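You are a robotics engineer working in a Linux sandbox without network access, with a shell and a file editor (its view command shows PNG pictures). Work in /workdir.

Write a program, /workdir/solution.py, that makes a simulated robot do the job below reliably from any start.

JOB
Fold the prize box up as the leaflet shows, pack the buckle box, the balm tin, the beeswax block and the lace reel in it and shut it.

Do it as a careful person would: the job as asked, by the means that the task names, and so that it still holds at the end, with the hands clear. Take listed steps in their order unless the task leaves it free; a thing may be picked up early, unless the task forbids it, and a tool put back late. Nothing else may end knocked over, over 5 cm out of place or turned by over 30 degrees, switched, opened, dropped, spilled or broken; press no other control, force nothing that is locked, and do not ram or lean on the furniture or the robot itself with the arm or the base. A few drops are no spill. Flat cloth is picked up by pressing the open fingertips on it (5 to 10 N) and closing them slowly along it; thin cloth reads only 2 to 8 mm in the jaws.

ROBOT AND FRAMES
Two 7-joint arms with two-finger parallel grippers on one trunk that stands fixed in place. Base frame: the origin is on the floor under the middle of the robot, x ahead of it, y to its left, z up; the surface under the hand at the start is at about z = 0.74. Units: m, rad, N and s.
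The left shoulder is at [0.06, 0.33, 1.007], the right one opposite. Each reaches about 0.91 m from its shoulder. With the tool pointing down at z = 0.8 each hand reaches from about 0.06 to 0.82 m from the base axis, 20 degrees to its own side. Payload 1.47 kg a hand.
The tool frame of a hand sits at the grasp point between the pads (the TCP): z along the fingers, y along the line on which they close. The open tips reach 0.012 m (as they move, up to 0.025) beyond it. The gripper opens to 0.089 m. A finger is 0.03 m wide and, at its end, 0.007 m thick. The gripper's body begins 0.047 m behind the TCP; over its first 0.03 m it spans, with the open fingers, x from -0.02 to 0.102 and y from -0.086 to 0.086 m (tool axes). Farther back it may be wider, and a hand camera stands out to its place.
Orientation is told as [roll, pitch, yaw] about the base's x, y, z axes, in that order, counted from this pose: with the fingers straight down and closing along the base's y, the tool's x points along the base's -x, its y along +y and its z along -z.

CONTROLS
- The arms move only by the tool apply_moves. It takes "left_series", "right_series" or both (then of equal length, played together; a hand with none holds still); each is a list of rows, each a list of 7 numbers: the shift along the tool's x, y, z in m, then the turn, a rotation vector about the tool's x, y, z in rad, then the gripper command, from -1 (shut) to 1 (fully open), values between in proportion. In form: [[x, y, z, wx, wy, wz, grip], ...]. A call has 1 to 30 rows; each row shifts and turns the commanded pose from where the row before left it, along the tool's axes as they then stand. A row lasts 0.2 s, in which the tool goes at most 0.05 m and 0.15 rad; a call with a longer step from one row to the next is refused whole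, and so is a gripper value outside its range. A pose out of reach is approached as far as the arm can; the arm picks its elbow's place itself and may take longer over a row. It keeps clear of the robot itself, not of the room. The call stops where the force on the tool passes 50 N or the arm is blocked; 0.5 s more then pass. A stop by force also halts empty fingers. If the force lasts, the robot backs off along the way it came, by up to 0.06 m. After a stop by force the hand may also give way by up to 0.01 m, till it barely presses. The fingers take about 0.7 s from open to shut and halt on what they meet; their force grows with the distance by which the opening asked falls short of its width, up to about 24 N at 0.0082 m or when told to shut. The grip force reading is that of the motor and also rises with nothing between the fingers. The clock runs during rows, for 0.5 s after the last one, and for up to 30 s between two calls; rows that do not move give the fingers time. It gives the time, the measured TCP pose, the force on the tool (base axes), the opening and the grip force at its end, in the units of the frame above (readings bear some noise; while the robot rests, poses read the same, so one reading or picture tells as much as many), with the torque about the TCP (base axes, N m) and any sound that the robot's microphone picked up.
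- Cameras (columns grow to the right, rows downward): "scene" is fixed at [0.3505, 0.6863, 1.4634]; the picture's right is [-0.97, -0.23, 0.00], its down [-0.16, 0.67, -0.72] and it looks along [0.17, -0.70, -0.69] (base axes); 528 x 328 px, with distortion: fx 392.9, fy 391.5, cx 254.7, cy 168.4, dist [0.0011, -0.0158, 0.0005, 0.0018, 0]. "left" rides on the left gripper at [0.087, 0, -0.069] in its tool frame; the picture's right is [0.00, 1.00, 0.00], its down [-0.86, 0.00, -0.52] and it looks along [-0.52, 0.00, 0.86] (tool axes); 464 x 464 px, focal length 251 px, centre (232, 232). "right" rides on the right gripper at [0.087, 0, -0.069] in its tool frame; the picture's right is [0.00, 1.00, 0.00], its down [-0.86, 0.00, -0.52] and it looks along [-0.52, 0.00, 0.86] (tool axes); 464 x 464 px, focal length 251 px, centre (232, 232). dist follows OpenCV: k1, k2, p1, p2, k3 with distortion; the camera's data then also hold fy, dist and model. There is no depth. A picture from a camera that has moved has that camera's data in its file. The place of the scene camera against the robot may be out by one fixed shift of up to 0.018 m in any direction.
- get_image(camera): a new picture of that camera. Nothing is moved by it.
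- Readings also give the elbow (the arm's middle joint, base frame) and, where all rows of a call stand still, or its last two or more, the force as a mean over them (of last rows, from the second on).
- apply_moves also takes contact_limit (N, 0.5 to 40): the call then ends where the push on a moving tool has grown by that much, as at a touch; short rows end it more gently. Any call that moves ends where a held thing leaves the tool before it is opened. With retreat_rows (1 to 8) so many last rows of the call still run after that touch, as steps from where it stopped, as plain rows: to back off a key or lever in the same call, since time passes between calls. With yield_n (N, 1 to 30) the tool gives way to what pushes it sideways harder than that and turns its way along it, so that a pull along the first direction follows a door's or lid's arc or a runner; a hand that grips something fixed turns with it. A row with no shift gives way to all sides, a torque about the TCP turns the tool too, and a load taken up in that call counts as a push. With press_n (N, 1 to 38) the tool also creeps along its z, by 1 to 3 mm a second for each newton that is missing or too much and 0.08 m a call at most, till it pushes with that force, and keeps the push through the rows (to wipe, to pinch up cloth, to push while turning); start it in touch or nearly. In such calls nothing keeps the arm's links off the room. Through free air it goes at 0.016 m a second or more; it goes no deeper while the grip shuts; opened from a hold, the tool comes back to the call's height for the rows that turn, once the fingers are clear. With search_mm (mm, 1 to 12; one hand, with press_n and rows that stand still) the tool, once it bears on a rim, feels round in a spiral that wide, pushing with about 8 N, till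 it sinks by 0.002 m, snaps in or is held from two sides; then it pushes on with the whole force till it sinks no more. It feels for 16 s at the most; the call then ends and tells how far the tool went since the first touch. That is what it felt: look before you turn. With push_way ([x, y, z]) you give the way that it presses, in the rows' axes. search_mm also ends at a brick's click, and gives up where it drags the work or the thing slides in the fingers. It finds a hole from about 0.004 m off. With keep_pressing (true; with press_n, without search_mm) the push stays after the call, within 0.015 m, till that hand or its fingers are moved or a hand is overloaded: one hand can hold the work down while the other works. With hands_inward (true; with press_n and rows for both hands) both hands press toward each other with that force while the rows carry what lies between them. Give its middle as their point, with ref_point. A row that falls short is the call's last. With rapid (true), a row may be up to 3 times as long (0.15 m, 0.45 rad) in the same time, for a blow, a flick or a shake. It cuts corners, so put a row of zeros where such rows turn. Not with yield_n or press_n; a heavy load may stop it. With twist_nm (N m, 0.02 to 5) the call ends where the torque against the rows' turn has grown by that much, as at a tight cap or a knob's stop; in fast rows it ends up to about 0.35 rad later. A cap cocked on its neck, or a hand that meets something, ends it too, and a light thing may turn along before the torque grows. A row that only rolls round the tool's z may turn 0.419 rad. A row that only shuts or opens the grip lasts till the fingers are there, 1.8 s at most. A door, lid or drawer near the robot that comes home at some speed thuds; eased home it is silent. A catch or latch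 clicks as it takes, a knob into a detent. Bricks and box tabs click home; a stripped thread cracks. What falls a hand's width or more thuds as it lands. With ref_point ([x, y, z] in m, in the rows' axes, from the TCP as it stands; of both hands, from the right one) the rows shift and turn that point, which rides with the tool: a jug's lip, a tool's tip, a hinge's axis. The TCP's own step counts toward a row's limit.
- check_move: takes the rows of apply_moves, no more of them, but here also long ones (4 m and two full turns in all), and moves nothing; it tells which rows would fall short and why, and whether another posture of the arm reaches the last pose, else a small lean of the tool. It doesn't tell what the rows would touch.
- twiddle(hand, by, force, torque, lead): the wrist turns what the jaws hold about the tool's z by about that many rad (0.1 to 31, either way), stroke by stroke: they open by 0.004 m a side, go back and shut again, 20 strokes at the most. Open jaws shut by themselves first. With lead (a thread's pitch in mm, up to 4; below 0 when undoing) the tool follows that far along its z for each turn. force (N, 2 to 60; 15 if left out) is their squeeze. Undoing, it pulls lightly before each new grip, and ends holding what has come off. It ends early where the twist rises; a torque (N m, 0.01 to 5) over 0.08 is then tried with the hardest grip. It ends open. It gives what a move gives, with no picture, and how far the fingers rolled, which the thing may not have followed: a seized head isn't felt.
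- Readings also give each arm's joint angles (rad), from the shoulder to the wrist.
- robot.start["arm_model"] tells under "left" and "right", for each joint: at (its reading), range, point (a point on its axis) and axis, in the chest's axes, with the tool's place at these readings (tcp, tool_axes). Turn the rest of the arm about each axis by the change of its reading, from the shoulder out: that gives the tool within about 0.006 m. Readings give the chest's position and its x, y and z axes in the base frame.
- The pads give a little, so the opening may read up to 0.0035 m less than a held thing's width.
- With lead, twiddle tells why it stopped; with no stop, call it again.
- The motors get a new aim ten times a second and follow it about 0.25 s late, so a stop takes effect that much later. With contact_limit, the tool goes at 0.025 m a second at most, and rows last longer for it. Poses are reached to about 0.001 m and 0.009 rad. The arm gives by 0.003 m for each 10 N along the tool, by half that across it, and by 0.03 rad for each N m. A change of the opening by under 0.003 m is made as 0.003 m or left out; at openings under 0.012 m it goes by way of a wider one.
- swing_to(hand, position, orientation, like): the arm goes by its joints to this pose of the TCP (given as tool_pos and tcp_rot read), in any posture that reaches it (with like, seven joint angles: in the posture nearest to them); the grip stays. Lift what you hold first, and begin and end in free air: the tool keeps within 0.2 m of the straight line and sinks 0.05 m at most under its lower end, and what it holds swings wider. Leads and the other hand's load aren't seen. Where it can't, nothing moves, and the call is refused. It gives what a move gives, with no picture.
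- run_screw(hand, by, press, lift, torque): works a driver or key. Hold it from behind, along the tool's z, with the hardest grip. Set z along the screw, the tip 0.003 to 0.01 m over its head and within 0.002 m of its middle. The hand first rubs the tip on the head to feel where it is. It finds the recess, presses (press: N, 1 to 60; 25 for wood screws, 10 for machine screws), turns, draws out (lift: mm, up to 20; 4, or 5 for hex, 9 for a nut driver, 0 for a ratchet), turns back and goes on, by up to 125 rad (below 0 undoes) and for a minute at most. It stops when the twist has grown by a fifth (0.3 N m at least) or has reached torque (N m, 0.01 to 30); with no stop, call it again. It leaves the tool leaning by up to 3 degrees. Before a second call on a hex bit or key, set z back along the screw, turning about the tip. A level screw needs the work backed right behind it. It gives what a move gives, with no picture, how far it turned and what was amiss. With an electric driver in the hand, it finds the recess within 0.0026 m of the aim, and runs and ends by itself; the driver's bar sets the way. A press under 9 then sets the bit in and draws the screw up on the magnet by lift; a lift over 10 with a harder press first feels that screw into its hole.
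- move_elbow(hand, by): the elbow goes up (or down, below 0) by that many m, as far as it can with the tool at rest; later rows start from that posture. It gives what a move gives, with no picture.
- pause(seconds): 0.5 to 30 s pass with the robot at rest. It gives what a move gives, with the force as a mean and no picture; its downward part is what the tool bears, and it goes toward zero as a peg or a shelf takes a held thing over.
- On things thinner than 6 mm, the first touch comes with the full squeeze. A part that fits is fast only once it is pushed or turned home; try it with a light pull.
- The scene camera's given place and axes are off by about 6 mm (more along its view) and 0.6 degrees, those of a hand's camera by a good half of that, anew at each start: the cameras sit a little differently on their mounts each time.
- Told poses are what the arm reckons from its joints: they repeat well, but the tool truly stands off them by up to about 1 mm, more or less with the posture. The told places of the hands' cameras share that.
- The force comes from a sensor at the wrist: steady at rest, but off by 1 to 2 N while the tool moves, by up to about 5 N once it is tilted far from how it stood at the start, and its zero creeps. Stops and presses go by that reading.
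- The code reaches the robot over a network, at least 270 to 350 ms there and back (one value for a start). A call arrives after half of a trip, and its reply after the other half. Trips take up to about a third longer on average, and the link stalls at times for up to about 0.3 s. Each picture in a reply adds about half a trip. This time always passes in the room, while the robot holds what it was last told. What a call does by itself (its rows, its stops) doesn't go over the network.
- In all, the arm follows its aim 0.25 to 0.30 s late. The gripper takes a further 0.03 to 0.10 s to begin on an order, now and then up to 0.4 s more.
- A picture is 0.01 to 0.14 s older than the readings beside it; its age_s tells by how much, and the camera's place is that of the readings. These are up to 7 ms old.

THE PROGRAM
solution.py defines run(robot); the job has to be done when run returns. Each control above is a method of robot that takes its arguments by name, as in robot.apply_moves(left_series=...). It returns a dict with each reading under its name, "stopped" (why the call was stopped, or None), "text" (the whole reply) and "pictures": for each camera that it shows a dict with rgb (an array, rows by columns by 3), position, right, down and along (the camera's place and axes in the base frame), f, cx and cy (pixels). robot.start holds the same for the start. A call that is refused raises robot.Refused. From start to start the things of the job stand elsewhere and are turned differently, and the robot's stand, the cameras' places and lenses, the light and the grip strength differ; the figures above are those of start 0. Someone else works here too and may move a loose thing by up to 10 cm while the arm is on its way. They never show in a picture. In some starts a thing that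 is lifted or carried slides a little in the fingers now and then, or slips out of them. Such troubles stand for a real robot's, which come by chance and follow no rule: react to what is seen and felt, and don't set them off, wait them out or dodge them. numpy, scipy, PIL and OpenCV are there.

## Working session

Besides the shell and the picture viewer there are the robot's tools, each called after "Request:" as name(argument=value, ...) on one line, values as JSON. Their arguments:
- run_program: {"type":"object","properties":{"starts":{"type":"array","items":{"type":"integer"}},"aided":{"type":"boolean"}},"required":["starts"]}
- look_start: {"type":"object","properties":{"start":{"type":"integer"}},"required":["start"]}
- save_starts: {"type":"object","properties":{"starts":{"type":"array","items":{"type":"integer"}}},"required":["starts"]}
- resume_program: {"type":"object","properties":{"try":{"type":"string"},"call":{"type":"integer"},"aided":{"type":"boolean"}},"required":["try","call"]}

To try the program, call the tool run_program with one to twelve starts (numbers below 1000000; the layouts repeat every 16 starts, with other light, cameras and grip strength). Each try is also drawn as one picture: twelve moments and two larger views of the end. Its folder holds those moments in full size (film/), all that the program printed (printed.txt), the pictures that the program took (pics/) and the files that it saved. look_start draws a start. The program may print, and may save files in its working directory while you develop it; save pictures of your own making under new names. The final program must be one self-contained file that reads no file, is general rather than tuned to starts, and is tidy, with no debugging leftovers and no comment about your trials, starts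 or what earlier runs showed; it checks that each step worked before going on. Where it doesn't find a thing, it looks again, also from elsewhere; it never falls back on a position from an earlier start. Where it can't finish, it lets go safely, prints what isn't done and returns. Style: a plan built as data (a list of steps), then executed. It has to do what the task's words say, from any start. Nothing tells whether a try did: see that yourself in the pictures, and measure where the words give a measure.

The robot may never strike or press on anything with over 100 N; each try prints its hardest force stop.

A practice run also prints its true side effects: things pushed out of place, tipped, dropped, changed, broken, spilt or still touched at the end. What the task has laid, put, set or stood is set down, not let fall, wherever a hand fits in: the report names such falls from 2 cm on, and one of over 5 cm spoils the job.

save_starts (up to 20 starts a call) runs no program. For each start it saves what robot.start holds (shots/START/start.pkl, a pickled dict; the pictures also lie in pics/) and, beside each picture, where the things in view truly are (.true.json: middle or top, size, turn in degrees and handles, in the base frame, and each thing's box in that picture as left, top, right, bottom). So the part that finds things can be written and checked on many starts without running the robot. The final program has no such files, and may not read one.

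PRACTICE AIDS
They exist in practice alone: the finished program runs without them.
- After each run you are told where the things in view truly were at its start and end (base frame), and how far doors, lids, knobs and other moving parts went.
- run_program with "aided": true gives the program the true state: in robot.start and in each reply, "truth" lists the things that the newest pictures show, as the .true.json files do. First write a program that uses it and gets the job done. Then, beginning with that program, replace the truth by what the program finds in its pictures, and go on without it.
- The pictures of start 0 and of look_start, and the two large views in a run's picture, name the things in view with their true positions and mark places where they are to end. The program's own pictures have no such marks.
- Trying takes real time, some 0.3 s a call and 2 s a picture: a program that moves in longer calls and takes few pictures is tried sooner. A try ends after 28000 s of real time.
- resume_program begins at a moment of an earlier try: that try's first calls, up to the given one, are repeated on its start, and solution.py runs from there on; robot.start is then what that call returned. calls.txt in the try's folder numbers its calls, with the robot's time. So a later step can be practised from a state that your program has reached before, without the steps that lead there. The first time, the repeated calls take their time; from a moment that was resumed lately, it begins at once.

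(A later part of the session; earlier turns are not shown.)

View /workdir/v/m.png

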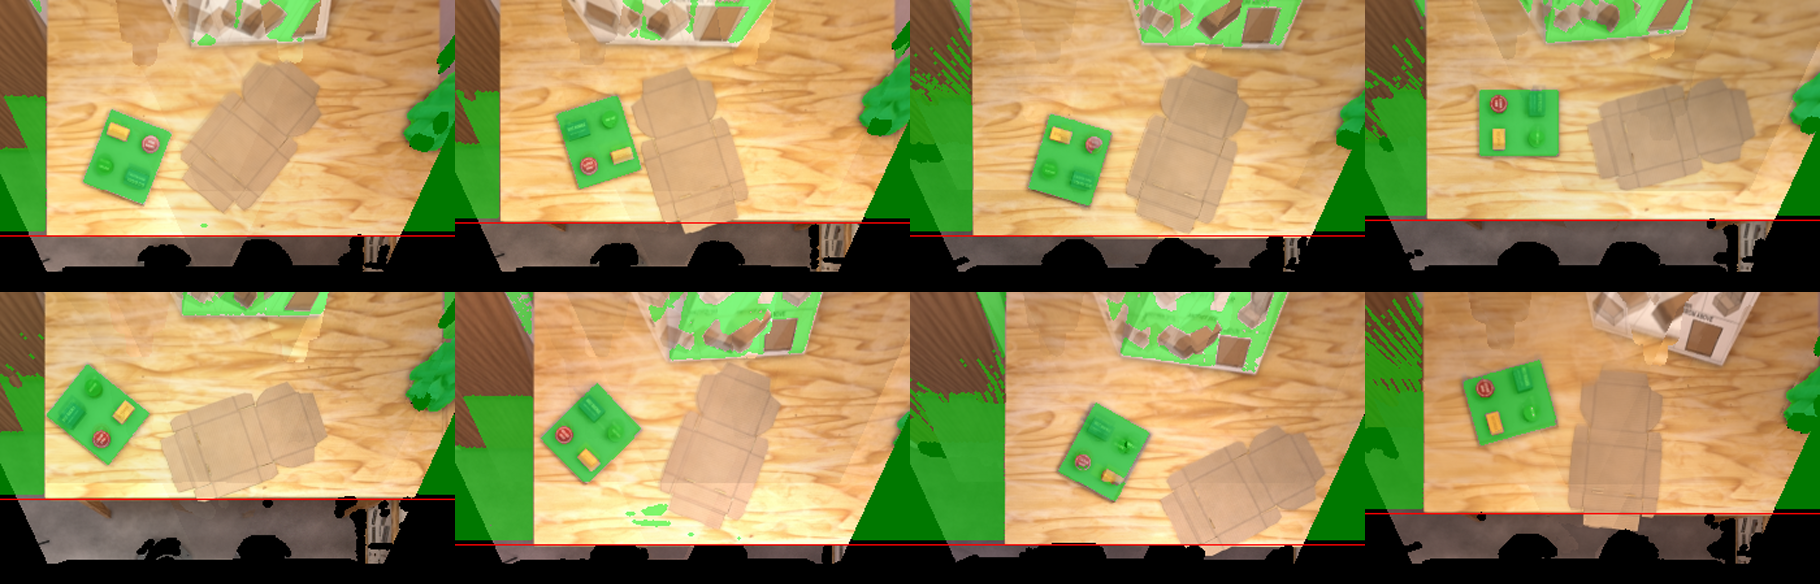

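```bash
cd /workdir; ls; cat src/motion.py; cat mk.sh last.sh
```

```text
e1.py
e10.py
e11.py
e12.py
e13.py
e14.py
e15.py
e2.py
e3.py
e4.py
e5.py
e6.py
e7.py
e8.py
e9.py
handshape.py
last.sh
lib0.py
lib1.py
mk.sh
mont.py
pics
rect.py
runs
shots
solution.py
src
start0
t1.py
t2.py
tab.py
top.py
v
import numpy as np
import cv2
from scipy.spatial.transform import Rotation

# Lengths are in mm and angles in degrees, except where the robot is spoken to.
HANDS = ("left", "right")
TABLE = 740.0
TIP = 24.5                      # shut finger tips beyond the TCP
SIDE = 15.0                     # half the width of a finger
DOWN = np.diag([-1.0, 1.0, -1.0])
UP = np.array([0.0, 0.0, 1.0])


def vec(*a):
    return np.array(a, float)


def sin(a):
    return np.sin(np.radians(a))


def cos(a):
    return np.cos(np.radians(a))


def way(heading):
    return vec(cos(heading), sin(heading), 0)


def turn(rotvec):
    return Rotation.from_rotvec(np.radians(rotvec)).as_matrix()


def grip_for(width):
    return width / 44.35 - 1


def wrap(a, middle=0.0):
    return (a - middle + 180.0) % 360.0 - 180.0 + middle


class Pose:
    """A hand: where its shut tips are, the heading of its camera side, its lean and its grip."""

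    def __init__(self, tip, heading, lean=(0, 0, 0), grip=-1.0):
        self.tip, self.heading, self.lean, self.grip = vec(*tip), heading, vec(*lean), grip

    @property
    def axes(self):
        return turn(np.cross(UP, self.lean)) @ turn(UP * (self.heading - 180)) @ DOWN

    @property
    def tcp(self):
        return self.tip - TIP * self.axes[:, 2]

    def turned(self, axes):
        """This pose with these tool axes; its heading stays within half a turn."""
        back = -axes[:, 2]
        lean = vec(back[0], back[1], 0) * np.degrees(np.arccos(min(back[2], 1))) / max(np.hypot(*back[:2]), 1e-9)
        side = turn(-np.cross(UP, lean)) @ axes[:, 0]
        return self.but(heading=wrap(np.degrees(np.arctan2(side[1], side[0])), self.heading), lean=lean)

    def but(self, **changes):
        return Pose(**{**vars(self), **changes})

    def moved(self, by):
        return self.but(tip=self.tip + by)

    def at_height(self, z):
        return self.but(tip=vec(self.tip[0], self.tip[1], TABLE + z))

    def toward(self, other, s):
        return Pose(self.tip + s * (other.tip - self.tip), self.heading + s * (other.heading - self.heading),
                    self.lean + s * (other.lean - self.lean), other.grip)


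class Frame:
    """The box's own frame: x to its right side, y to its lid, z up from the table."""

    def __init__(self, x, y, yaw):
        self.origin, self.yaw, self.axes = vec(x, y, TABLE), yaw, turn(UP * yaw)

    def point(self, p):
        return self.origin + np.asarray(p, float) @ self.axes.T

    def local(self, p):
        return (np.asarray(p, float) - self.origin) @ self.axes

    def pose(self, p, heading, lean=(0, 0, 0), grip=-1.0, by=(0, 0, 0)):
        """The pose that puts the hand's point `by` (tool axes, from the tips) at p."""
        pose = Pose(self.point(p), heading + self.yaw, self.axes @ vec(*lean), grip)
        return pose.moved(-pose.axes @ vec(*by))


class Trouble(Exception):
    pass


class Arms:
    """Plays waypoints as rows and keeps track of the commanded poses, which the robot does not tell."""

    READING = np.diag([0.6, 0.6, 0.6, 0.3, 0.3, 0.3]) ** 2

    def __init__(self, robot):
        self.robot, self.reply, self.pose, self.doubt = robot, robot.start, {}, {}
        for hand in HANDS:
            roll = np.degrees(self.reply[hand + "_joint angles"][6])
            grip = -1.0 if self.width(hand) < 4 else min(1.0, grip_for(self.width(hand)))
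            self.pose[hand] = Pose((0, 0, 0), 330 + roll if hand == "left" else 40 - roll, grip=grip)
            self.restart(hand)

    def measured(self, hand):
        axes = Rotation.from_euler("xyz", self.reply[hand + "_tcp_rot"]).as_matrix() @ DOWN
        return self.pose[hand].turned(axes).but(tip=1000 * vec(*self.reply[hand + "_tool_pos"]) + TIP * axes[:, 2])

    def restart(self, hand):
        self.pose[hand], self.doubt[hand] = self.measured(hand), self.READING.copy()

    def track(self, hand, went):
        """Kalman step: in free air the reading shows where the commanded pose lies."""
        carry = np.eye(6)
        carry[:3, 3:] = np.radians(np.cross(went, np.eye(3)))
        self.doubt[hand] = doubt = carry @ self.doubt[hand] @ carry.T + 0.01 * self.READING
        pose, seen = self.pose[hand], self.measured(hand)
        miss = vec(*seen.tip - pose.tip, *Rotation.from_matrix(seen.axes @ pose.axes.T).as_rotvec(degrees=True))
        if np.linalg.norm(self.force(hand)) < 1.2:
            gain = doubt @ np.linalg.inv(doubt + self.READING)
            fix = gain @ miss
            self.pose[hand] = pose.moved(fix[:3]).turned(turn(fix[3:]) @ pose.axes)
            self.doubt[hand] = doubt - gain @ doubt

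    def force(self, hand):
        return vec(*self.reply[hand + "_ft_force"])

    def width(self, hand):
        return 1000 * self.reply[hand + "_width"]

    def sample(self, paths):
        """Poses row by row for {hand: [(pose, mm per row), ...]}; a hand that is done waits."""
        series = {}
        for hand, path in paths.items():
            now, poses = self.pose[hand], []
            for goal, step in path:
                swing = abs(goal.heading - now.heading) + np.linalg.norm(goal.lean - now.lean)
                shift = max(np.linalg.norm(goal.tcp - now.tcp), np.linalg.norm(goal.tip - now.tip))
                n = max(1, int(np.ceil(max(shift / step, swing / 8.4) - 1e-6)))
                poses += [now.toward(goal, (i + 1) / n) for i in range(n)]
                now = goal
            series[hand] = poses
        n = max(map(len, series.values()))
        return {hand: poses + poses[-1:] * (n - len(poses)) for hand, poses in series.items()}

    def rows(self, hand, poses):
        rows = []
        for a, b in zip([self.pose[hand]] + poses, poses):
            shift = a.axes.T @ (b.tcp - a.tcp) / 1000
            rows.append([float(v) for v in (*shift, *Rotation.from_matrix(a.axes.T @ b.axes).as_rotvec(), b.grip)])
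        return rows

    def move(self, paths, **options):
        series = self.sample(paths)
        for i in range(0, len(next(iter(series.values()))), 30):
            part = {hand: poses[i:i + 30] for hand, poses in series.items()}
            self.reply = self.robot.apply_moves(**{h + "_series": self.rows(h, p) for h, p in part.items()}, **options)
            went = {hand: poses[-1].tip - self.pose[hand].tip for hand, poses in part.items()}
            self.pose.update({hand: poses[-1] for hand, poses in part.items()})
            self.note(part)
            if self.reply["stopped"]:
                for hand in HANDS:
                    self.restart(hand)
                if "contact_limit" not in options:
                    raise Trouble("a move was stopped: " + self.reply["stopped"])
                return False
            short = [hand for hand in part if hand + " hand out of reach" in self.reply["text"]]
            for hand in short:
                self.restart(hand)
            if short:
                raise Trouble("the " + short[0] + " hand did not reach its place")
            for hand in part:
                self.track(hand, went[hand])
        return True

    def note(self, part):
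        pass


def at(step, *poses):
    return [(pose, step) for pose in poses]

#!/bin/bash
# mk.sh exp.py [run clock]
cat src/motion.py src/dev.py src/fold0.py src/fold1.py $1 > solution.py
if [ -n "$2" ]; then R=$(ls -d runs/$2*); L=$(grep "^($3," $(find $R -name poses.txt) | tail -1); echo "RESUME=$L" >> solution.py; grep -n " $3" $R/calls.txt | cut -c1-120; fi
R=$(ls -d runs/* | tail -${1:-1} | head -1); echo $R; cat $R/printed.txt
```

```bash
cd /workdir; cat src/see.py
```

```text
def strip(x0, x1, y0, y1):
    return [(x0, y0), (x1, y0), (x1, y1), (x0, y1)]


def panels():
    """The flat blank: for each panel its parent, a point of its hinge, the way it points and its outline."""
    found = {
        "base": (None, (0, 0), 0, strip(-91.5, 91.5, -76.5, 76.5)),
        "front wall": ("base", (0, -76.5), 270, strip(-91.5, 91.5, -76.5, -125.5)),
        "wall top": ("front wall", (0, -125.5), 270, strip(-90, 90, -125.5, -132.2)),
        "inner wall": ("wall top", (0, -132.2), 270, [(88.5, -132.2), (86, -179), (-86, -179), (-88.5, -132.2)]),
        "back wall": ("base", (0, 76.5), 90, strip(-91.5, 91.5, 76.5, 126)),
        "lid": ("back wall", (0, 126), 90, strip(-87, 87, 126, 269)),
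        "flap": ("lid", (0, 269), 90, [(81, 269), (70, 309), (-70, 309), (-81, 269)])}
    for hand, s in SIGN.items():
        for name, parent, hinge, out, outline in (
                (" side", "base", (91.5, 0), OUT[hand], strip(91.5, 140.5, -73.2, 73.2)),
                (" front ear", hand + " side", (0, -73.2), 270,
                 [(93, -73.2), (139.5, -73.2), (138.5, -113), (128, -132), (94, -132)]),
                (" back ear", hand + " side", (0, 73.2), 90,
                 [(93, 73.2), (139.5, 73.2), (138.5, 111), (128, 128.5), (94, 128.5)]),
                (" wing", "lid", (87, 0), OUT[hand],
                 [(87, 129), (103, 140), (117, 156), (126, 175), (126, 245.5), (87, 262.5)]),
                (" tab", "inner wall", (0, -179), 270, strip(33, 69, -179, -181.8))):
            found[hand + name] = (parent, (s * hinge[0], hinge[1]), out, [(s * x, y) for x, y in outline])
    return found


SIGN = {"left": -1, "right": 1}
OUT = {"left": 180, "right": 0}
PANELS = panels()


def rim_marks(pitch=5.0):
    """Marks along the rims of all panels: the panel's number, the place and the step to the next mark."""
    marks = []
    for number, (_, _, _, outline) in enumerate(PANELS.values()):
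        for a, b in zip(outline, outline[1:] + outline[:1]):
            a, b = vec(*a, 1.5), vec(*b, 1.5)
            n = max(1, round(np.linalg.norm(b - a) / pitch))
            marks += [(number, a + (b - a) * (i + 0.5) / n, (b - a) / n) for i in range(n)]
    return map(np.array, zip(*marks))


OWNER, MARKS, STEPS = rim_marks()


def sample(image, pixels):
    pixels = pixels.astype(np.float32)
    found = cv2.remap(image, pixels.reshape(len(pixels), -1, 2), None, cv2.INTER_LINEAR)
    return found.reshape(pixels.shape[:-1] + image.shape[2:])


def grown(mask, px):
    """The mask grown by so many pixels, or shrunk if that is below zero."""
    disc = cv2.getStructuringElement(cv2.MORPH_ELLIPSE, (2 * abs(px) + 1,) * 2)
    return (cv2.dilate if px > 0 else cv2.erode)(mask.astype(np.uint8), disc) > 0


class Camera:
    def __init__(self, position, axes, focal=250.0, centre=(232, 232)):
        self.position, self.axes, self.focal, self.centre = position, axes, focal, vec(*centre)

    def pixels(self, points):
        d = (points - self.position) @ self.axes
        return self.focal * d[..., :2] / np.maximum(d[..., 2:], 20.0) + self.centre

    def places(self, pixels, z):
        """Where the rays of these pixels meet the plane z above the table."""
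        flat = (pixels - self.centre) / self.focal
        rays = np.concatenate([flat, np.ones_like(flat[..., :1])], -1) @ self.axes.T
        return self.position + rays * (TABLE + z - self.position[2]) / np.minimum(rays[..., 2:], -0.05)

    def reseated(self, mount):
        return Camera(self.position + self.axes @ mount[:3], self.axes @ turn(mount[3:]), self.focal, self.centre)


class View:
    """A hand's picture. Its shade is high on wood and lower on card, whatever the wood's grain."""

    def __init__(self, hand, picture, mount):
        self.hand, axes = hand, np.array([picture["right"], picture["down"], picture["along"]], float).T
        self.told = Camera(1000 * vec(*picture["position"]), axes, picture["f"], (picture["cx"], picture["cy"]))
        self.camera = self.told.reseated(mount)
        self.rgb = cv2.GaussianBlur(picture["rgb"].astype(np.float32), (0, 0), 0.7)
        red, green, blue = self.rgb.transpose(2, 0, 1)
        wood = np.maximum(red + 0.5 * green - 0.85 * blue, 0)
        wood /= np.percentile(wood[:280], 88) + 1
        self.shade = np.log(wood + 0.15)
        bright = self.rgb.max(2)
        clear = ~grown(grown(bright < 0.33 * np.percentile(bright, 90), -3), 8)
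        clear[:4] = clear[385:] = clear[:, :4] = clear[:, -4:] = False
        self.clear = clear.astype(np.float32)
        brown = (red - blue > 0.16 * red) & (green > blue) & (red > 0.97 * green)
        self.brown, self.tan = brown.astype(np.float32), (brown & (wood > 0.42)).astype(np.float32)

    def steps(self, pixels, normals, reach):
        """How the shade rises along each normal, at offsets of up to `reach` pixels."""
        offsets = np.arange(-reach - 1.5, reach + 1.6, 0.5)
        pixels = pixels[:, None] + offsets[:, None] * normals[:, None]
        line, brown = sample(self.shade, pixels), sample(self.brown, pixels)
        return offsets[3:-3], (line[:, 6:] - line[:, :-6]) * (brown[:, :-6] > 0.5)


class Box:
    """The box as it is believed to stand: its frame and the angles of its hinges."""

    def __init__(self, frame, angles=()):
        self.frame, self.angles = frame, {**dict.fromkeys(PANELS, 0.0), **dict(angles)}
        placed = {None: (frame.axes, frame.origin)}
        for name, (parent, hinge, out, _) in PANELS.items():
            (axes, origin), hinge = placed[parent], vec(*hinge, 1.5)
            bent = axes @ turn(way(out - 90) * self.angles[name]) if self.angles[name] else axes
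            placed[name] = (bent, origin + (axes - bent) @ hinge)
        self.axes, self.origins = map(np.array, zip(*[placed[name] for name in PANELS]))

    def folded(self, angles):
        return Box(self.frame, {**self.angles, **angles})

    def marks(self, which=slice(None), offset=0.0):
        owner = OWNER[which]
        return np.einsum("nij,nj->ni", self.axes[owner], MARKS[which] + offset) + self.origins[owner]

    def rims(self, camera):
        """The marks' pixels, the rims' normals there and the pixels from mark to mark."""
        pixels = camera.pixels(self.marks())
        along = camera.pixels(self.marks(offset=STEPS)) - pixels
        length = np.linalg.norm(along, axis=1) + 1e-6
        return pixels, along[:, ::-1] * (1, -1) / length[:, None], length

    def silhouette(self, camera):
        """The marks on the box's outline in a picture: numbers, offsets to the face, pixels, normals, lengths."""
        cover = np.zeros((464, 464), np.uint8)
        for (_, _, _, outline), axes, origin in zip(PANELS.values(), self.axes, self.origins):
            corners = camera.pixels(np.array([(x, y, z) for x, y in outline for z in (0, 3)]) @ axes.T + origin)
            cv2.fillConvexPoly(cover, cv2.convexHull((16 * corners).astype(np.int32)), 1, shift=4)
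        pixels, normals, length = self.rims(camera)
        thick = ((camera.pixels(self.marks(offset=1.5 * UP)) - pixels) * normals).sum(1)
        number = np.tile(np.arange(len(pixels)), 2)
        normals, thick = np.vstack([normals, -normals]), np.hstack([thick, -thick])
        pixels = pixels[number] + abs(thick)[:, None] * normals
        keep = sample(cover, pixels[:, None] + vec(2, 3.5, 5)[:, None] * normals[:, None]).max(1) == 0
        keep &= (abs(pixels - 232).max(1) < 226) & (length[number] > 0.8)
        return number[keep], np.sign(thick[keep])[:, None] * 1.5 * UP, pixels[keep], normals[keep], length[number[keep]]

    def visible(self, view, camera=None):
        """The part of the silhouette that stands against the wood with nothing dark near it."""
        parts = self.silhouette(camera or view.camera)
        pixels, normals = parts[2:4]
        keep = sample(view.clear, pixels) * sample(view.tan, pixels + 6 * normals) > 0.9 if len(pixels) else []
        return [part[keep] for part in parts]

    def support(self, views, slack=1.5):
        """The pixels of outline that the pictures bear out, and those that they should."""
        found = expected = 0.0
        for view in views:
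            _, _, pixels, normals, length = self.visible(view)
            if len(pixels):
                found += length @ np.clip((view.steps(pixels, normals, slack)[1].max(1) - 0.04) / 0.06, 0, 1)
                expected += length.sum()
        return found, expected


def fit(box, views, hinges=(), mounts=None, reaches=(10, 7, 4, 3, 2, 2)):
    """Lays the box's outline on the edges in the pictures. Given `mounts`, it corrects these camera seats too."""
    seats, n = list(mounts or ()), 3 + len(hinges)
    start = np.hstack([box.frame.origin[:2], box.frame.yaw, [box.angles[h] for h in hinges], *map((mounts or {}).get, seats)])
    spread = np.hstack([40, 40, 15, [12] * len(hinges), ([3.5] * 3 + [0.35] * 3) * len(seats)])
    usual = start * (np.arange(len(start)) < n)

    def state(p):
        tried = dict(zip(seats, p[n:].reshape(-1, 6)))
        cameras = [view.told.reseated(tried[view.hand]) if view.hand in tried else view.camera for view in views]
        return Box(Frame(*p[:3]), {**box.angles, **dict(zip(hinges, p[3:]))}), cameras

    p = start.copy()
    for reach in reaches:
        (now, cameras), matches = state(p), []
        for i, (view, camera) in enumerate(zip(views, cameras)):
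            number, face, pixels, normals, _ = now.visible(view, camera)
            if len(number):
                offsets, rise = view.steps(pixels, normals, reach)
                best = (np.sqrt(np.maximum(rise, 0)) * np.exp(-0.2 * (offsets / reach) ** 2)).argmax(1)
                trust = np.clip((rise[np.arange(len(best)), best] - 0.04) / 0.08, 0, 1)
                matches.append((i, number, face, pixels + offsets[best, None] * normals, normals, trust))
        if not matches:
            break

        def misses(q):
            there, seen = state(q)
            return np.hstack([((seen[i].pixels(there.marks(number, face)) - edge) * normals).sum(1)
                              for i, number, face, edge, normals, _ in matches])

        miss, step = misses(p), np.zeros(len(p))
        slopes = np.array([(misses(p + d) - miss) / 0.05 for d in 0.05 * np.eye(len(p))]).T
        for scale in (0.6 * reach, 0.3 * reach, 0.25 * reach):
            weights = np.hstack([m[-1] for m in matches]) / (1 + ((miss + slopes @ step) / scale) ** 2) / 4
            step = -np.linalg.solve((slopes.T * weights) @ slopes + np.diag(spread ** -2),
                                    (slopes.T * weights) @ miss + (p - usual) / spread ** 2)
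        p += step
    box, cameras = state(p)
    if mounts:
        mounts.update(zip(seats, p[n:].reshape(-1, 6)))
        for view, camera in zip(views, cameras):
            view.camera = camera
    return box


CELL = 4.0
GRID = np.stack(np.meshgrid(np.arange(100, 1000, CELL), np.arange(-760, 640, CELL), [TABLE], indexing="ij"), -1)[:, :, 0]


def from_above(view, z):
    """The pixels of the grid's cells, and how well the picture shows each."""
    pixels = view.camera.pixels(GRID + z * UP)
    rays = GRID + z * UP - view.camera.position
    steep = (rays[..., 2] / np.linalg.norm(rays, axis=-1)) ** 4
    return pixels, (steep * (rays @ view.camera.axes[:, 2] > 30) * (sample(view.clear, pixels) > 0.99)).astype(np.float32)


def search(box, views):
    """Finds the box anywhere on the table by matching its outline, at every turn, to the edges in the pictures."""
    z = 0.4 * np.percentile(box.marks()[:, 2] - TABLE, 80)
    field, weight = np.zeros((3, *GRID.shape[:2]), np.float32), 1e-3
    for view in views:
        pixels, shown = from_above(view, z)
        brown = sample(view.brown, pixels)
        rise = np.array(np.gradient(cv2.GaussianBlur(sample(view.shade, pixels), (0, 0), 0.8)))
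        field[:2] += shown * grown(brown > 0.5, -2) * rise / np.maximum(np.hypot(*rise), 0.05)
        field[2] += shown * (1 - brown)
        weight = weight + shown
    field = [cv2.GaussianBlur(part / weight, (0, 0), 1.2) for part in field]
    above, model = Camera(vec(0, 60, TABLE + 330), np.diag([1.0, -1.0, -1.0])), Box(Frame(0, 0, 0), box.angles)
    _, _, pixels, normals, length = model.silhouette(above)
    rim, normals = above.places(pixels, z)[:, :2] - (0, 60), normals * (1, -1) * length[:, None]
    inside = 0.9 * (model.marks()[:, :2] - (0, 60))
    found = []
    for yaw in range(-300, 60, 4):
        axes, score = turn(UP * yaw)[:2, :2], 0
        for part, places, worth in zip(field, (rim, rim, inside), (*axes @ normals.T, -1.0)):
            kernel = np.zeros((161, 161), np.float32)
            np.add.at(kernel, tuple(np.rint(places @ axes.T / CELL).astype(int).clip(-80, 80).T + 80), worth)
            score = score + cv2.filter2D(part, -1, kernel, borderType=cv2.BORDER_CONSTANT)
        found.append((score.max(), *GRID[np.unravel_index(score.argmax(), score.shape)][:2] - axes @ (0, 60), yaw))
    peaks = [now for i, now in enumerate(found) if now >= max(found[i - 1], found[(i + 1) % len(found)])]
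    fits = [fit(Box(Frame(*pose), box.angles), views) for _, *pose in sorted(peaks)[-4:]]
    return max(fits, key=lambda fitted: merit(fitted, views, 3))


def merit(box, views, slack=1.5):
    found, expected = box.support(views, slack)
    return found - 0.5 * expected


class Ground:
    """The table as the survey shows it: where its near edge runs and how much room there is at each place."""

    def __init__(self, views):
        free = seen = 0
        for view in views:
            pixels, shown = from_above(view, 0)
            free, seen = free + shown * sample(view.tan, pixels), seen + shown
        free, middle = free > 0.5 * seen, abs(GRID[0, :, 1] + 100) < 400
        share = free[:, middle].sum(1) / np.maximum((seen > 0)[:, middle].sum(1), 50)
        self.edge = GRID[np.argmax(share > 0.6), 0, 0]
        blocked = grown(grown(~free & (GRID[..., 0] > self.edge + 15), -1), 1)
        outside, inside = (cv2.distanceTransform(part.astype(np.uint8), cv2.DIST_L2, 3) for part in (~blocked, blocked))
        self.map = CELL * (outside - inside)

    def room(self, places):
        cells = np.clip(np.rint((places - GRID[0, 0, :2]) / CELL).astype(int), 0, np.array(self.map.shape) - 1)
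        return self.map[cells[..., 0], cells[..., 1]]
```

```bash
cd /workdir; cat src/dev.py; cat src/fold0.py
```

```text
import pickle
np.set_printoptions(suppress=True,linewidth=200)
SH={'prize box right side':'RS','prize box left side':'LS','prize box right front ear':'RFE','prize box left front ear':'LFE','prize box right back ear':'RBE','prize box left back ear':'LBE','prize box front wall':'FW','prize box wall top':'WT','prize box inner wall':'IW','prize box back wall':'BW','prize box lid':'LID','prize box lid flap':'FL','prize box right lid wing':'RW','prize box left lid wing':'LW'}
QUIET=('turn','edge','fold','apart','approach','ear0','crease0','shut','square0','behind','hold','up','break','off','raise','stand','grab','back','lower','let')
DBG={'frame':None,'tag':'','log':[]}
def truth(reply): return {t['name']:t for t in reply.get('truth',[])}
def state(reply):
    T=truth(reply); F=DBG['frame']; o=''
    if 'prize box' in T and F is not None:
        t=T['prize box']; c=F.local(1000*vec(*t['centre'])); o+=f"box({c[0]:.0f},{c[1]:.0f},{c[2]:.0f}) {wrap(t['yaw']-F.yaw):.0f}/{t.get('tilt')}"
    for k,v in SH.items():
        if k in T and abs(T[k]['now']-DBG.setdefault('ang',{}).get(k,0))>=1.5: o+=f" {v}={T[k]['now']:.0f}"; DBG['ang'][k]=T[k]['now']
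    return o
def _note(self,part):
    keep=dict(DBG.get('ang',{})); F=DBG['frame'] or Frame(0,0,0); o=f"{DBG['tag']} t={self.reply['clock']}"
    for h in HANDS:
        f=self.force(h)@F.axes; m=self.measured(h); c=self.pose[h]
        if h in part:
            t=F.local(m.tip); er=np.degrees(Rotation.from_matrix(m.axes.T@c.axes).magnitude())
            o+=f" {h[0].upper()}({t[0]:.1f},{t[1]:.1f},{t[2]:.1f}) e{np.linalg.norm(m.tip-c.tip):.1f}/{er:.1f}"
            if c.grip>-1: o+=f" w{self.width(h):.0f}"
        if np.linalg.norm(f)>0.9: o+=f" {h[0]}F({f[0]:.1f},{f[1]:.1f},{f[2]:.1f})"
    notes=' | '.join(l for l in self.reply['text'].split('\n') if not l.startswith(('left_','right_','clock','chest','left joints','right joints')))
    notes=notes.replace("the force on the tool changed by as much as was asked; the commanded pose now lies on the row's line, as far along as the tool got",'touch')
    o+=' '+state(self.reply)+' '+notes[:260]
    if not DBG['tag'].startswith(QUIET) or notes: print(o)
    else: DBG['ang']=dict(keep)
    DBG['log'].append({k:v for k,v in self.reply.items() if k!='pictures'})
    with open('poses.txt','a') as f: f.write(repr((self.reply['clock'],{h:([float(v) for v in p.tip],float(p.heading),[float(v) for v in p.lean],float(p.grip)) for h,p in self.pose.items()},None if DBG['frame'] is None else [float(v) for v in (*F.origin[:2],F.yaw)]))+'\n')
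Arms.note=_note
def tag(t): DBG['tag']=t
def true_frame(reply):
    t=truth(reply)['prize box']; F=Frame(1000*t['centre'][0],1000*t['centre'][1],wrap(t['yaw'],-130)); DBG['frame']=F; return F
def pic(arms,*cams):
    for c in cams:
        arms.reply={**arms.reply,**arms.robot.get_image(camera=c)}; print('  pic',c,state(arms.reply))
def savelog(): pickle.dump(DBG['log'],open('log.pkl','wb'))
RESUME=None
def resumed(robot):
    arms=Arms(robot)
    if RESUME:
        for h,p in RESUME[1].items(): arms.pose[h]=Pose(*p)
        DBG['frame']=Frame(*RESUME[2]) if RESUME[2] else None
    return arms,DBG['frame']

SG={'right':1,'left':-1}; OTHER={'right':'left','left':'right'}
ACROSS={'right':90,'left':450}      # jaws close along the box's x
ALONG={'right':0,'left':540}        # jaws close along the box's y
def grip_for(w): return w/44.35-1
def tip_at(g): return np.interp(g,[-1,-.5,0,.5,1],[24.5,25,23.3,19.3,12.1])-TIP
def pad_pose(F,p,heading,out,w,lean=0,finger=1):
    """pad tip of the finger on side `out` (finger=1) or the opposite one (-1) at p"""
    s=finger*np.sign(way(heading-90)@way(out)); g=grip_for(w)
    return F.pose(p,heading,way(out)*lean,g,by=(0,s*w/2,tip_at(g)))
def on_flap(hinge,out,a,r,off=0):
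    u=way(out); return vec(*hinge,1.5)+r*(cos(a)*u+sin(a)*UP)+(1.5+off)*(sin(a)*u-cos(a)*UP)
def lowest(pose):
    return SIDE*abs(pose.axes[2,0])+6.5*abs(pose.axes[2,1])
def travel(arms,hand,goal,z=85):
    now=arms.pose[hand]; z=max(z,goal.tip[2]-TABLE)
    first=now.at_height(max(z,now.tip[2]-TABLE))
    return at(40,first)+at(48,goal.at_height(z))
def hold_path(arms,F,hand,spot,lean,sink=11,heading=None):
    p=F.pose((*spot,2),ALONG[hand] if heading is None else heading,(*lean,0)); p=p.moved(UP*lowest(p))
    return travel(arms,hand,p)+at(30,p.moved(UP*6))+at(5,p.moved(-UP*sink))
def catch_edge(arms,F,hand,heading,hinge,out,L,push,w,lean,z):
    u=way(out); P=lambda r,z:pad_pose(F,vec(*hinge,z)+u*r,heading,out,w,lean)
    z+=max(0,arms.force(hand)[2]-4)/3.3
    o=OTHER[hand]; ease=arms.pose[o].moved(arms.force(o)*vec(1,1,0)/2.6)
    r=L-2
    for i in range(5):
        tag('edge'); arms.move({hand:at(3,P(r,z)) if i else at(3,P(L+7,z),P(r,z)),o:at(2,ease)})
        f=arms.force(hand)@F.axes@u
        if f>push-1.5: break
        r-=min(4,(push-f)/2)
    m=arms.measured(hand); edge=r+(m.tip-arms.pose[hand].tip)@F.axes@u+(arms.width(hand)-w)/2
    print('   edge at',round(edge-L,1),'preload',round(edge-r,1),'z',round(z,1))
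    return vec(*hinge)+u[:2]*(edge-L),edge-r
def lift(arms,F,hand,heading,hinge,out,L,push,hold=None,w=50,lean=4.5,extra=0,top=72,z=-1):
    u=way(out); P=lambda p,w=w,ln=lean:pad_pose(F,p,heading,out,w,ln)
    start=P(vec(*hinge,z)+u*(L+7))
    paths={hand:travel(arms,hand,start)+at(30,start.moved(UP*7))+at(3,start)}
    if hold: paths[OTHER[hand]]=hold_path(arms,F,OTHER[hand],*hold)
    tag('approach'); arms.move(paths)
    hinge,pre=catch_edge(arms,F,hand,heading,hinge,out,L,push,w,lean,z)
    G=lambda a:P(on_flap(hinge,out,a,L-np.interp(a,[0,15,45,72],[pre,pre+extra,pre+extra,4+extra]))+UP*(z+1),w,np.interp(a,[30,72],[lean,18]))
    for aa in ((5,10,15,20),(30,40,50),(60,top)):
        tag(f'fold{aa[-1]}'); arms.move({hand:at(5,*[G(a) for a in aa])})
    return hinge
def fold(arms,F,hand,heading,hinge,out,L,push,top,r2,hold=None,w=50,wait=3):
    hinge=lift(arms,F,hand,heading,hinge,out,L,push,hold)
    H=lambda a,r=r2,w=w:pad_pose(F,on_flap(hinge,out,a,r),heading,out,w,np.interp(a,[72,110],[18,24]))
    tag('slide'); arms.move({hand:at(5,H(76))})
    tag('over'); arms.move({hand:at(6,*[H(a,r2,np.interp(a,[80,120],[w,26])) for a in np.linspace(85,top,7)])})
    arms.reply=arms.robot.pause(seconds=wait); arms.note({})
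    tag('away'); arms.move({hand:at(10,H((top+100)/2,(r2+L)/2,26),H(100,L+3,26),H(95,L+15,26))})
def roll_over(arms,F,hand):
    hd=ALONG[hand]; out=270; L=102.5
    P=lambda p,w,ln,f=1:pad_pose(F,p,hd,out,w,ln,f)
    start=P(vec(0,-76.5-L-7,-3),56,9)
    tag('approach'); arms.move({hand:travel(arms,hand,start)+at(30,start.moved(UP*7))+at(3,start),OTHER[hand]:hold_path(arms,F,OTHER[hand],(0,42),(0,28),12,ACROSS[OTHER[hand]])})
    hinge,pre=catch_edge(arms,F,hand,hd,(0,-76.5),out,L,7,56,9,-3)
    y0=hinge[1]+1
    d=lambda a:vec(0,-cos(a),sin(a)); n=lambda a:vec(0,-sin(a),-cos(a))
    W=lambda f:vec(0,y0,1.5)+49*d(f)
    def chain(f,t,r,iw=None):
        iw=min(12,t/2) if iw is None else iw
        return W(f)+6.7*d(f+t-iw)+(r-6.7)*d(f+t)+1.5*n(f+t)
    for ft in (((3,6),(8,14),(14,20),(25,22),(40,22),(55,22)),):
        tag(f'edge{ft[-1]}'); arms.move({hand:at(6,*[P(chain(f,t,53.5)-UP*3-d(f)*3,56,np.interp(f,[10,55],[9,13])) for f,t in ft])})
    tag('slide'); arms.move({hand:at(5,P(chain(57,20,33),56,13))+at(4,P(chain(57,20,33),30,13),P(chain(57,20,33),14,13))})
    def pinch(f,t): return F.pose(chain(f,t,33)-1.5*n(f+t),hd,way(out)*(90-f-t))
    tag('pinch'); arms.move({hand:at(2,pinch(57,20))})
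    for ft in (((50,35),(44,50)),((40,70),(40,90))):
        tag(f'crease{ft[-1]}'); arms.move({hand:at(10,*[pinch(*k) for k in ft])})
    tag('open'); arms.move({hand:at(4,P(chain(42,88,35),14,-40),P(chain(44,86,36),32,-35))})
    tag('rise'); arms.move({hand:at(10,P(chain(54,82,38),32,10))})
    tag('shut'); arms.move({hand:at(4,P(chain(60,88,37),16,14),P(chain(63,94,36),0,14))})
    def press(f,t,iw,r,ln,more=0):
        pose=F.pose((0,0,0),hd,way(out)*ln); m=F.axes@n(f+t)
        corners=[vec(0,y,z) for y,z in((6.5,0),(-6.5,0),(13,-7),(-13,-7))]
        h=np.array([-(pose.axes@c)@m for c in corners]); wt=np.exp((h-h.max())/0.7); by=wt@corners/wt.sum()
        return F.pose(chain(f,t,r,iw)-more*n(f+t),hd,way(out)*ln,by=by)
    for k in ((64,97,12,42,5),(76,92,12,42,0),(88,84,12,42,0),(89,95,14,42,0),(89,105,20,42,0),(89,118,30,42,-4),(89,135,45,42,-8),(90,155,65,42,-12),(90,168,78,42,-15),(90,175,85,42,-15),(90,180,90,42,-15),(90,180,90,42,-15,3)):
        tag(f'in{k[:2]}'); arms.move({hand:at(3,press(*k))})
        if k[1] in(84,135): pic(arms,'right')
    pic(arms,'right')
    tag('let'); arms.move({hand:at(5,arms.pose[hand].moved(F.axes@vec(0,14,6)))})
    tag('out'); arms.move({hand:at(20,arms.pose[hand].at_height(90).but(lean=vec(0,0,0)))})
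def ear(arms,F,hand,end,top=130,z=14):
    sg=SG[hand]; o=vec(sg*93,end*73.2,0)
    def G(a,off=0):
        d=vec(-sg*sin(a),end*cos(a),0); n=vec(sg*cos(a),end*sin(a),0)
        corner=vec(SIDE*np.clip(n[0]*3,-1,1),13*np.clip(n[1]*3,-1,1),0); sup=SIDE*abs(n[0])+13*abs(n[1])
        p=o+36*d+corner; p=p+n*(sup+1.5+off-(p-o)@n)
        return F.pose(p+UP*z,ALONG[hand])
    tag('ear0'); arms.move({hand:travel(arms,hand,G(0,20),70)+at(25,G(0,20))})
    for aa in ((0,15,30,45,60,75,90,105,120,top),):
        tag(f'ear{aa[-1]}'); arms.move({hand:at(12,*[G(a) for a in aa])})
    tag('back'); arms.move({hand:at(20,*[G(a) for a in (110,90,70,55)])+at(30,G(55).at_height(70))})
```

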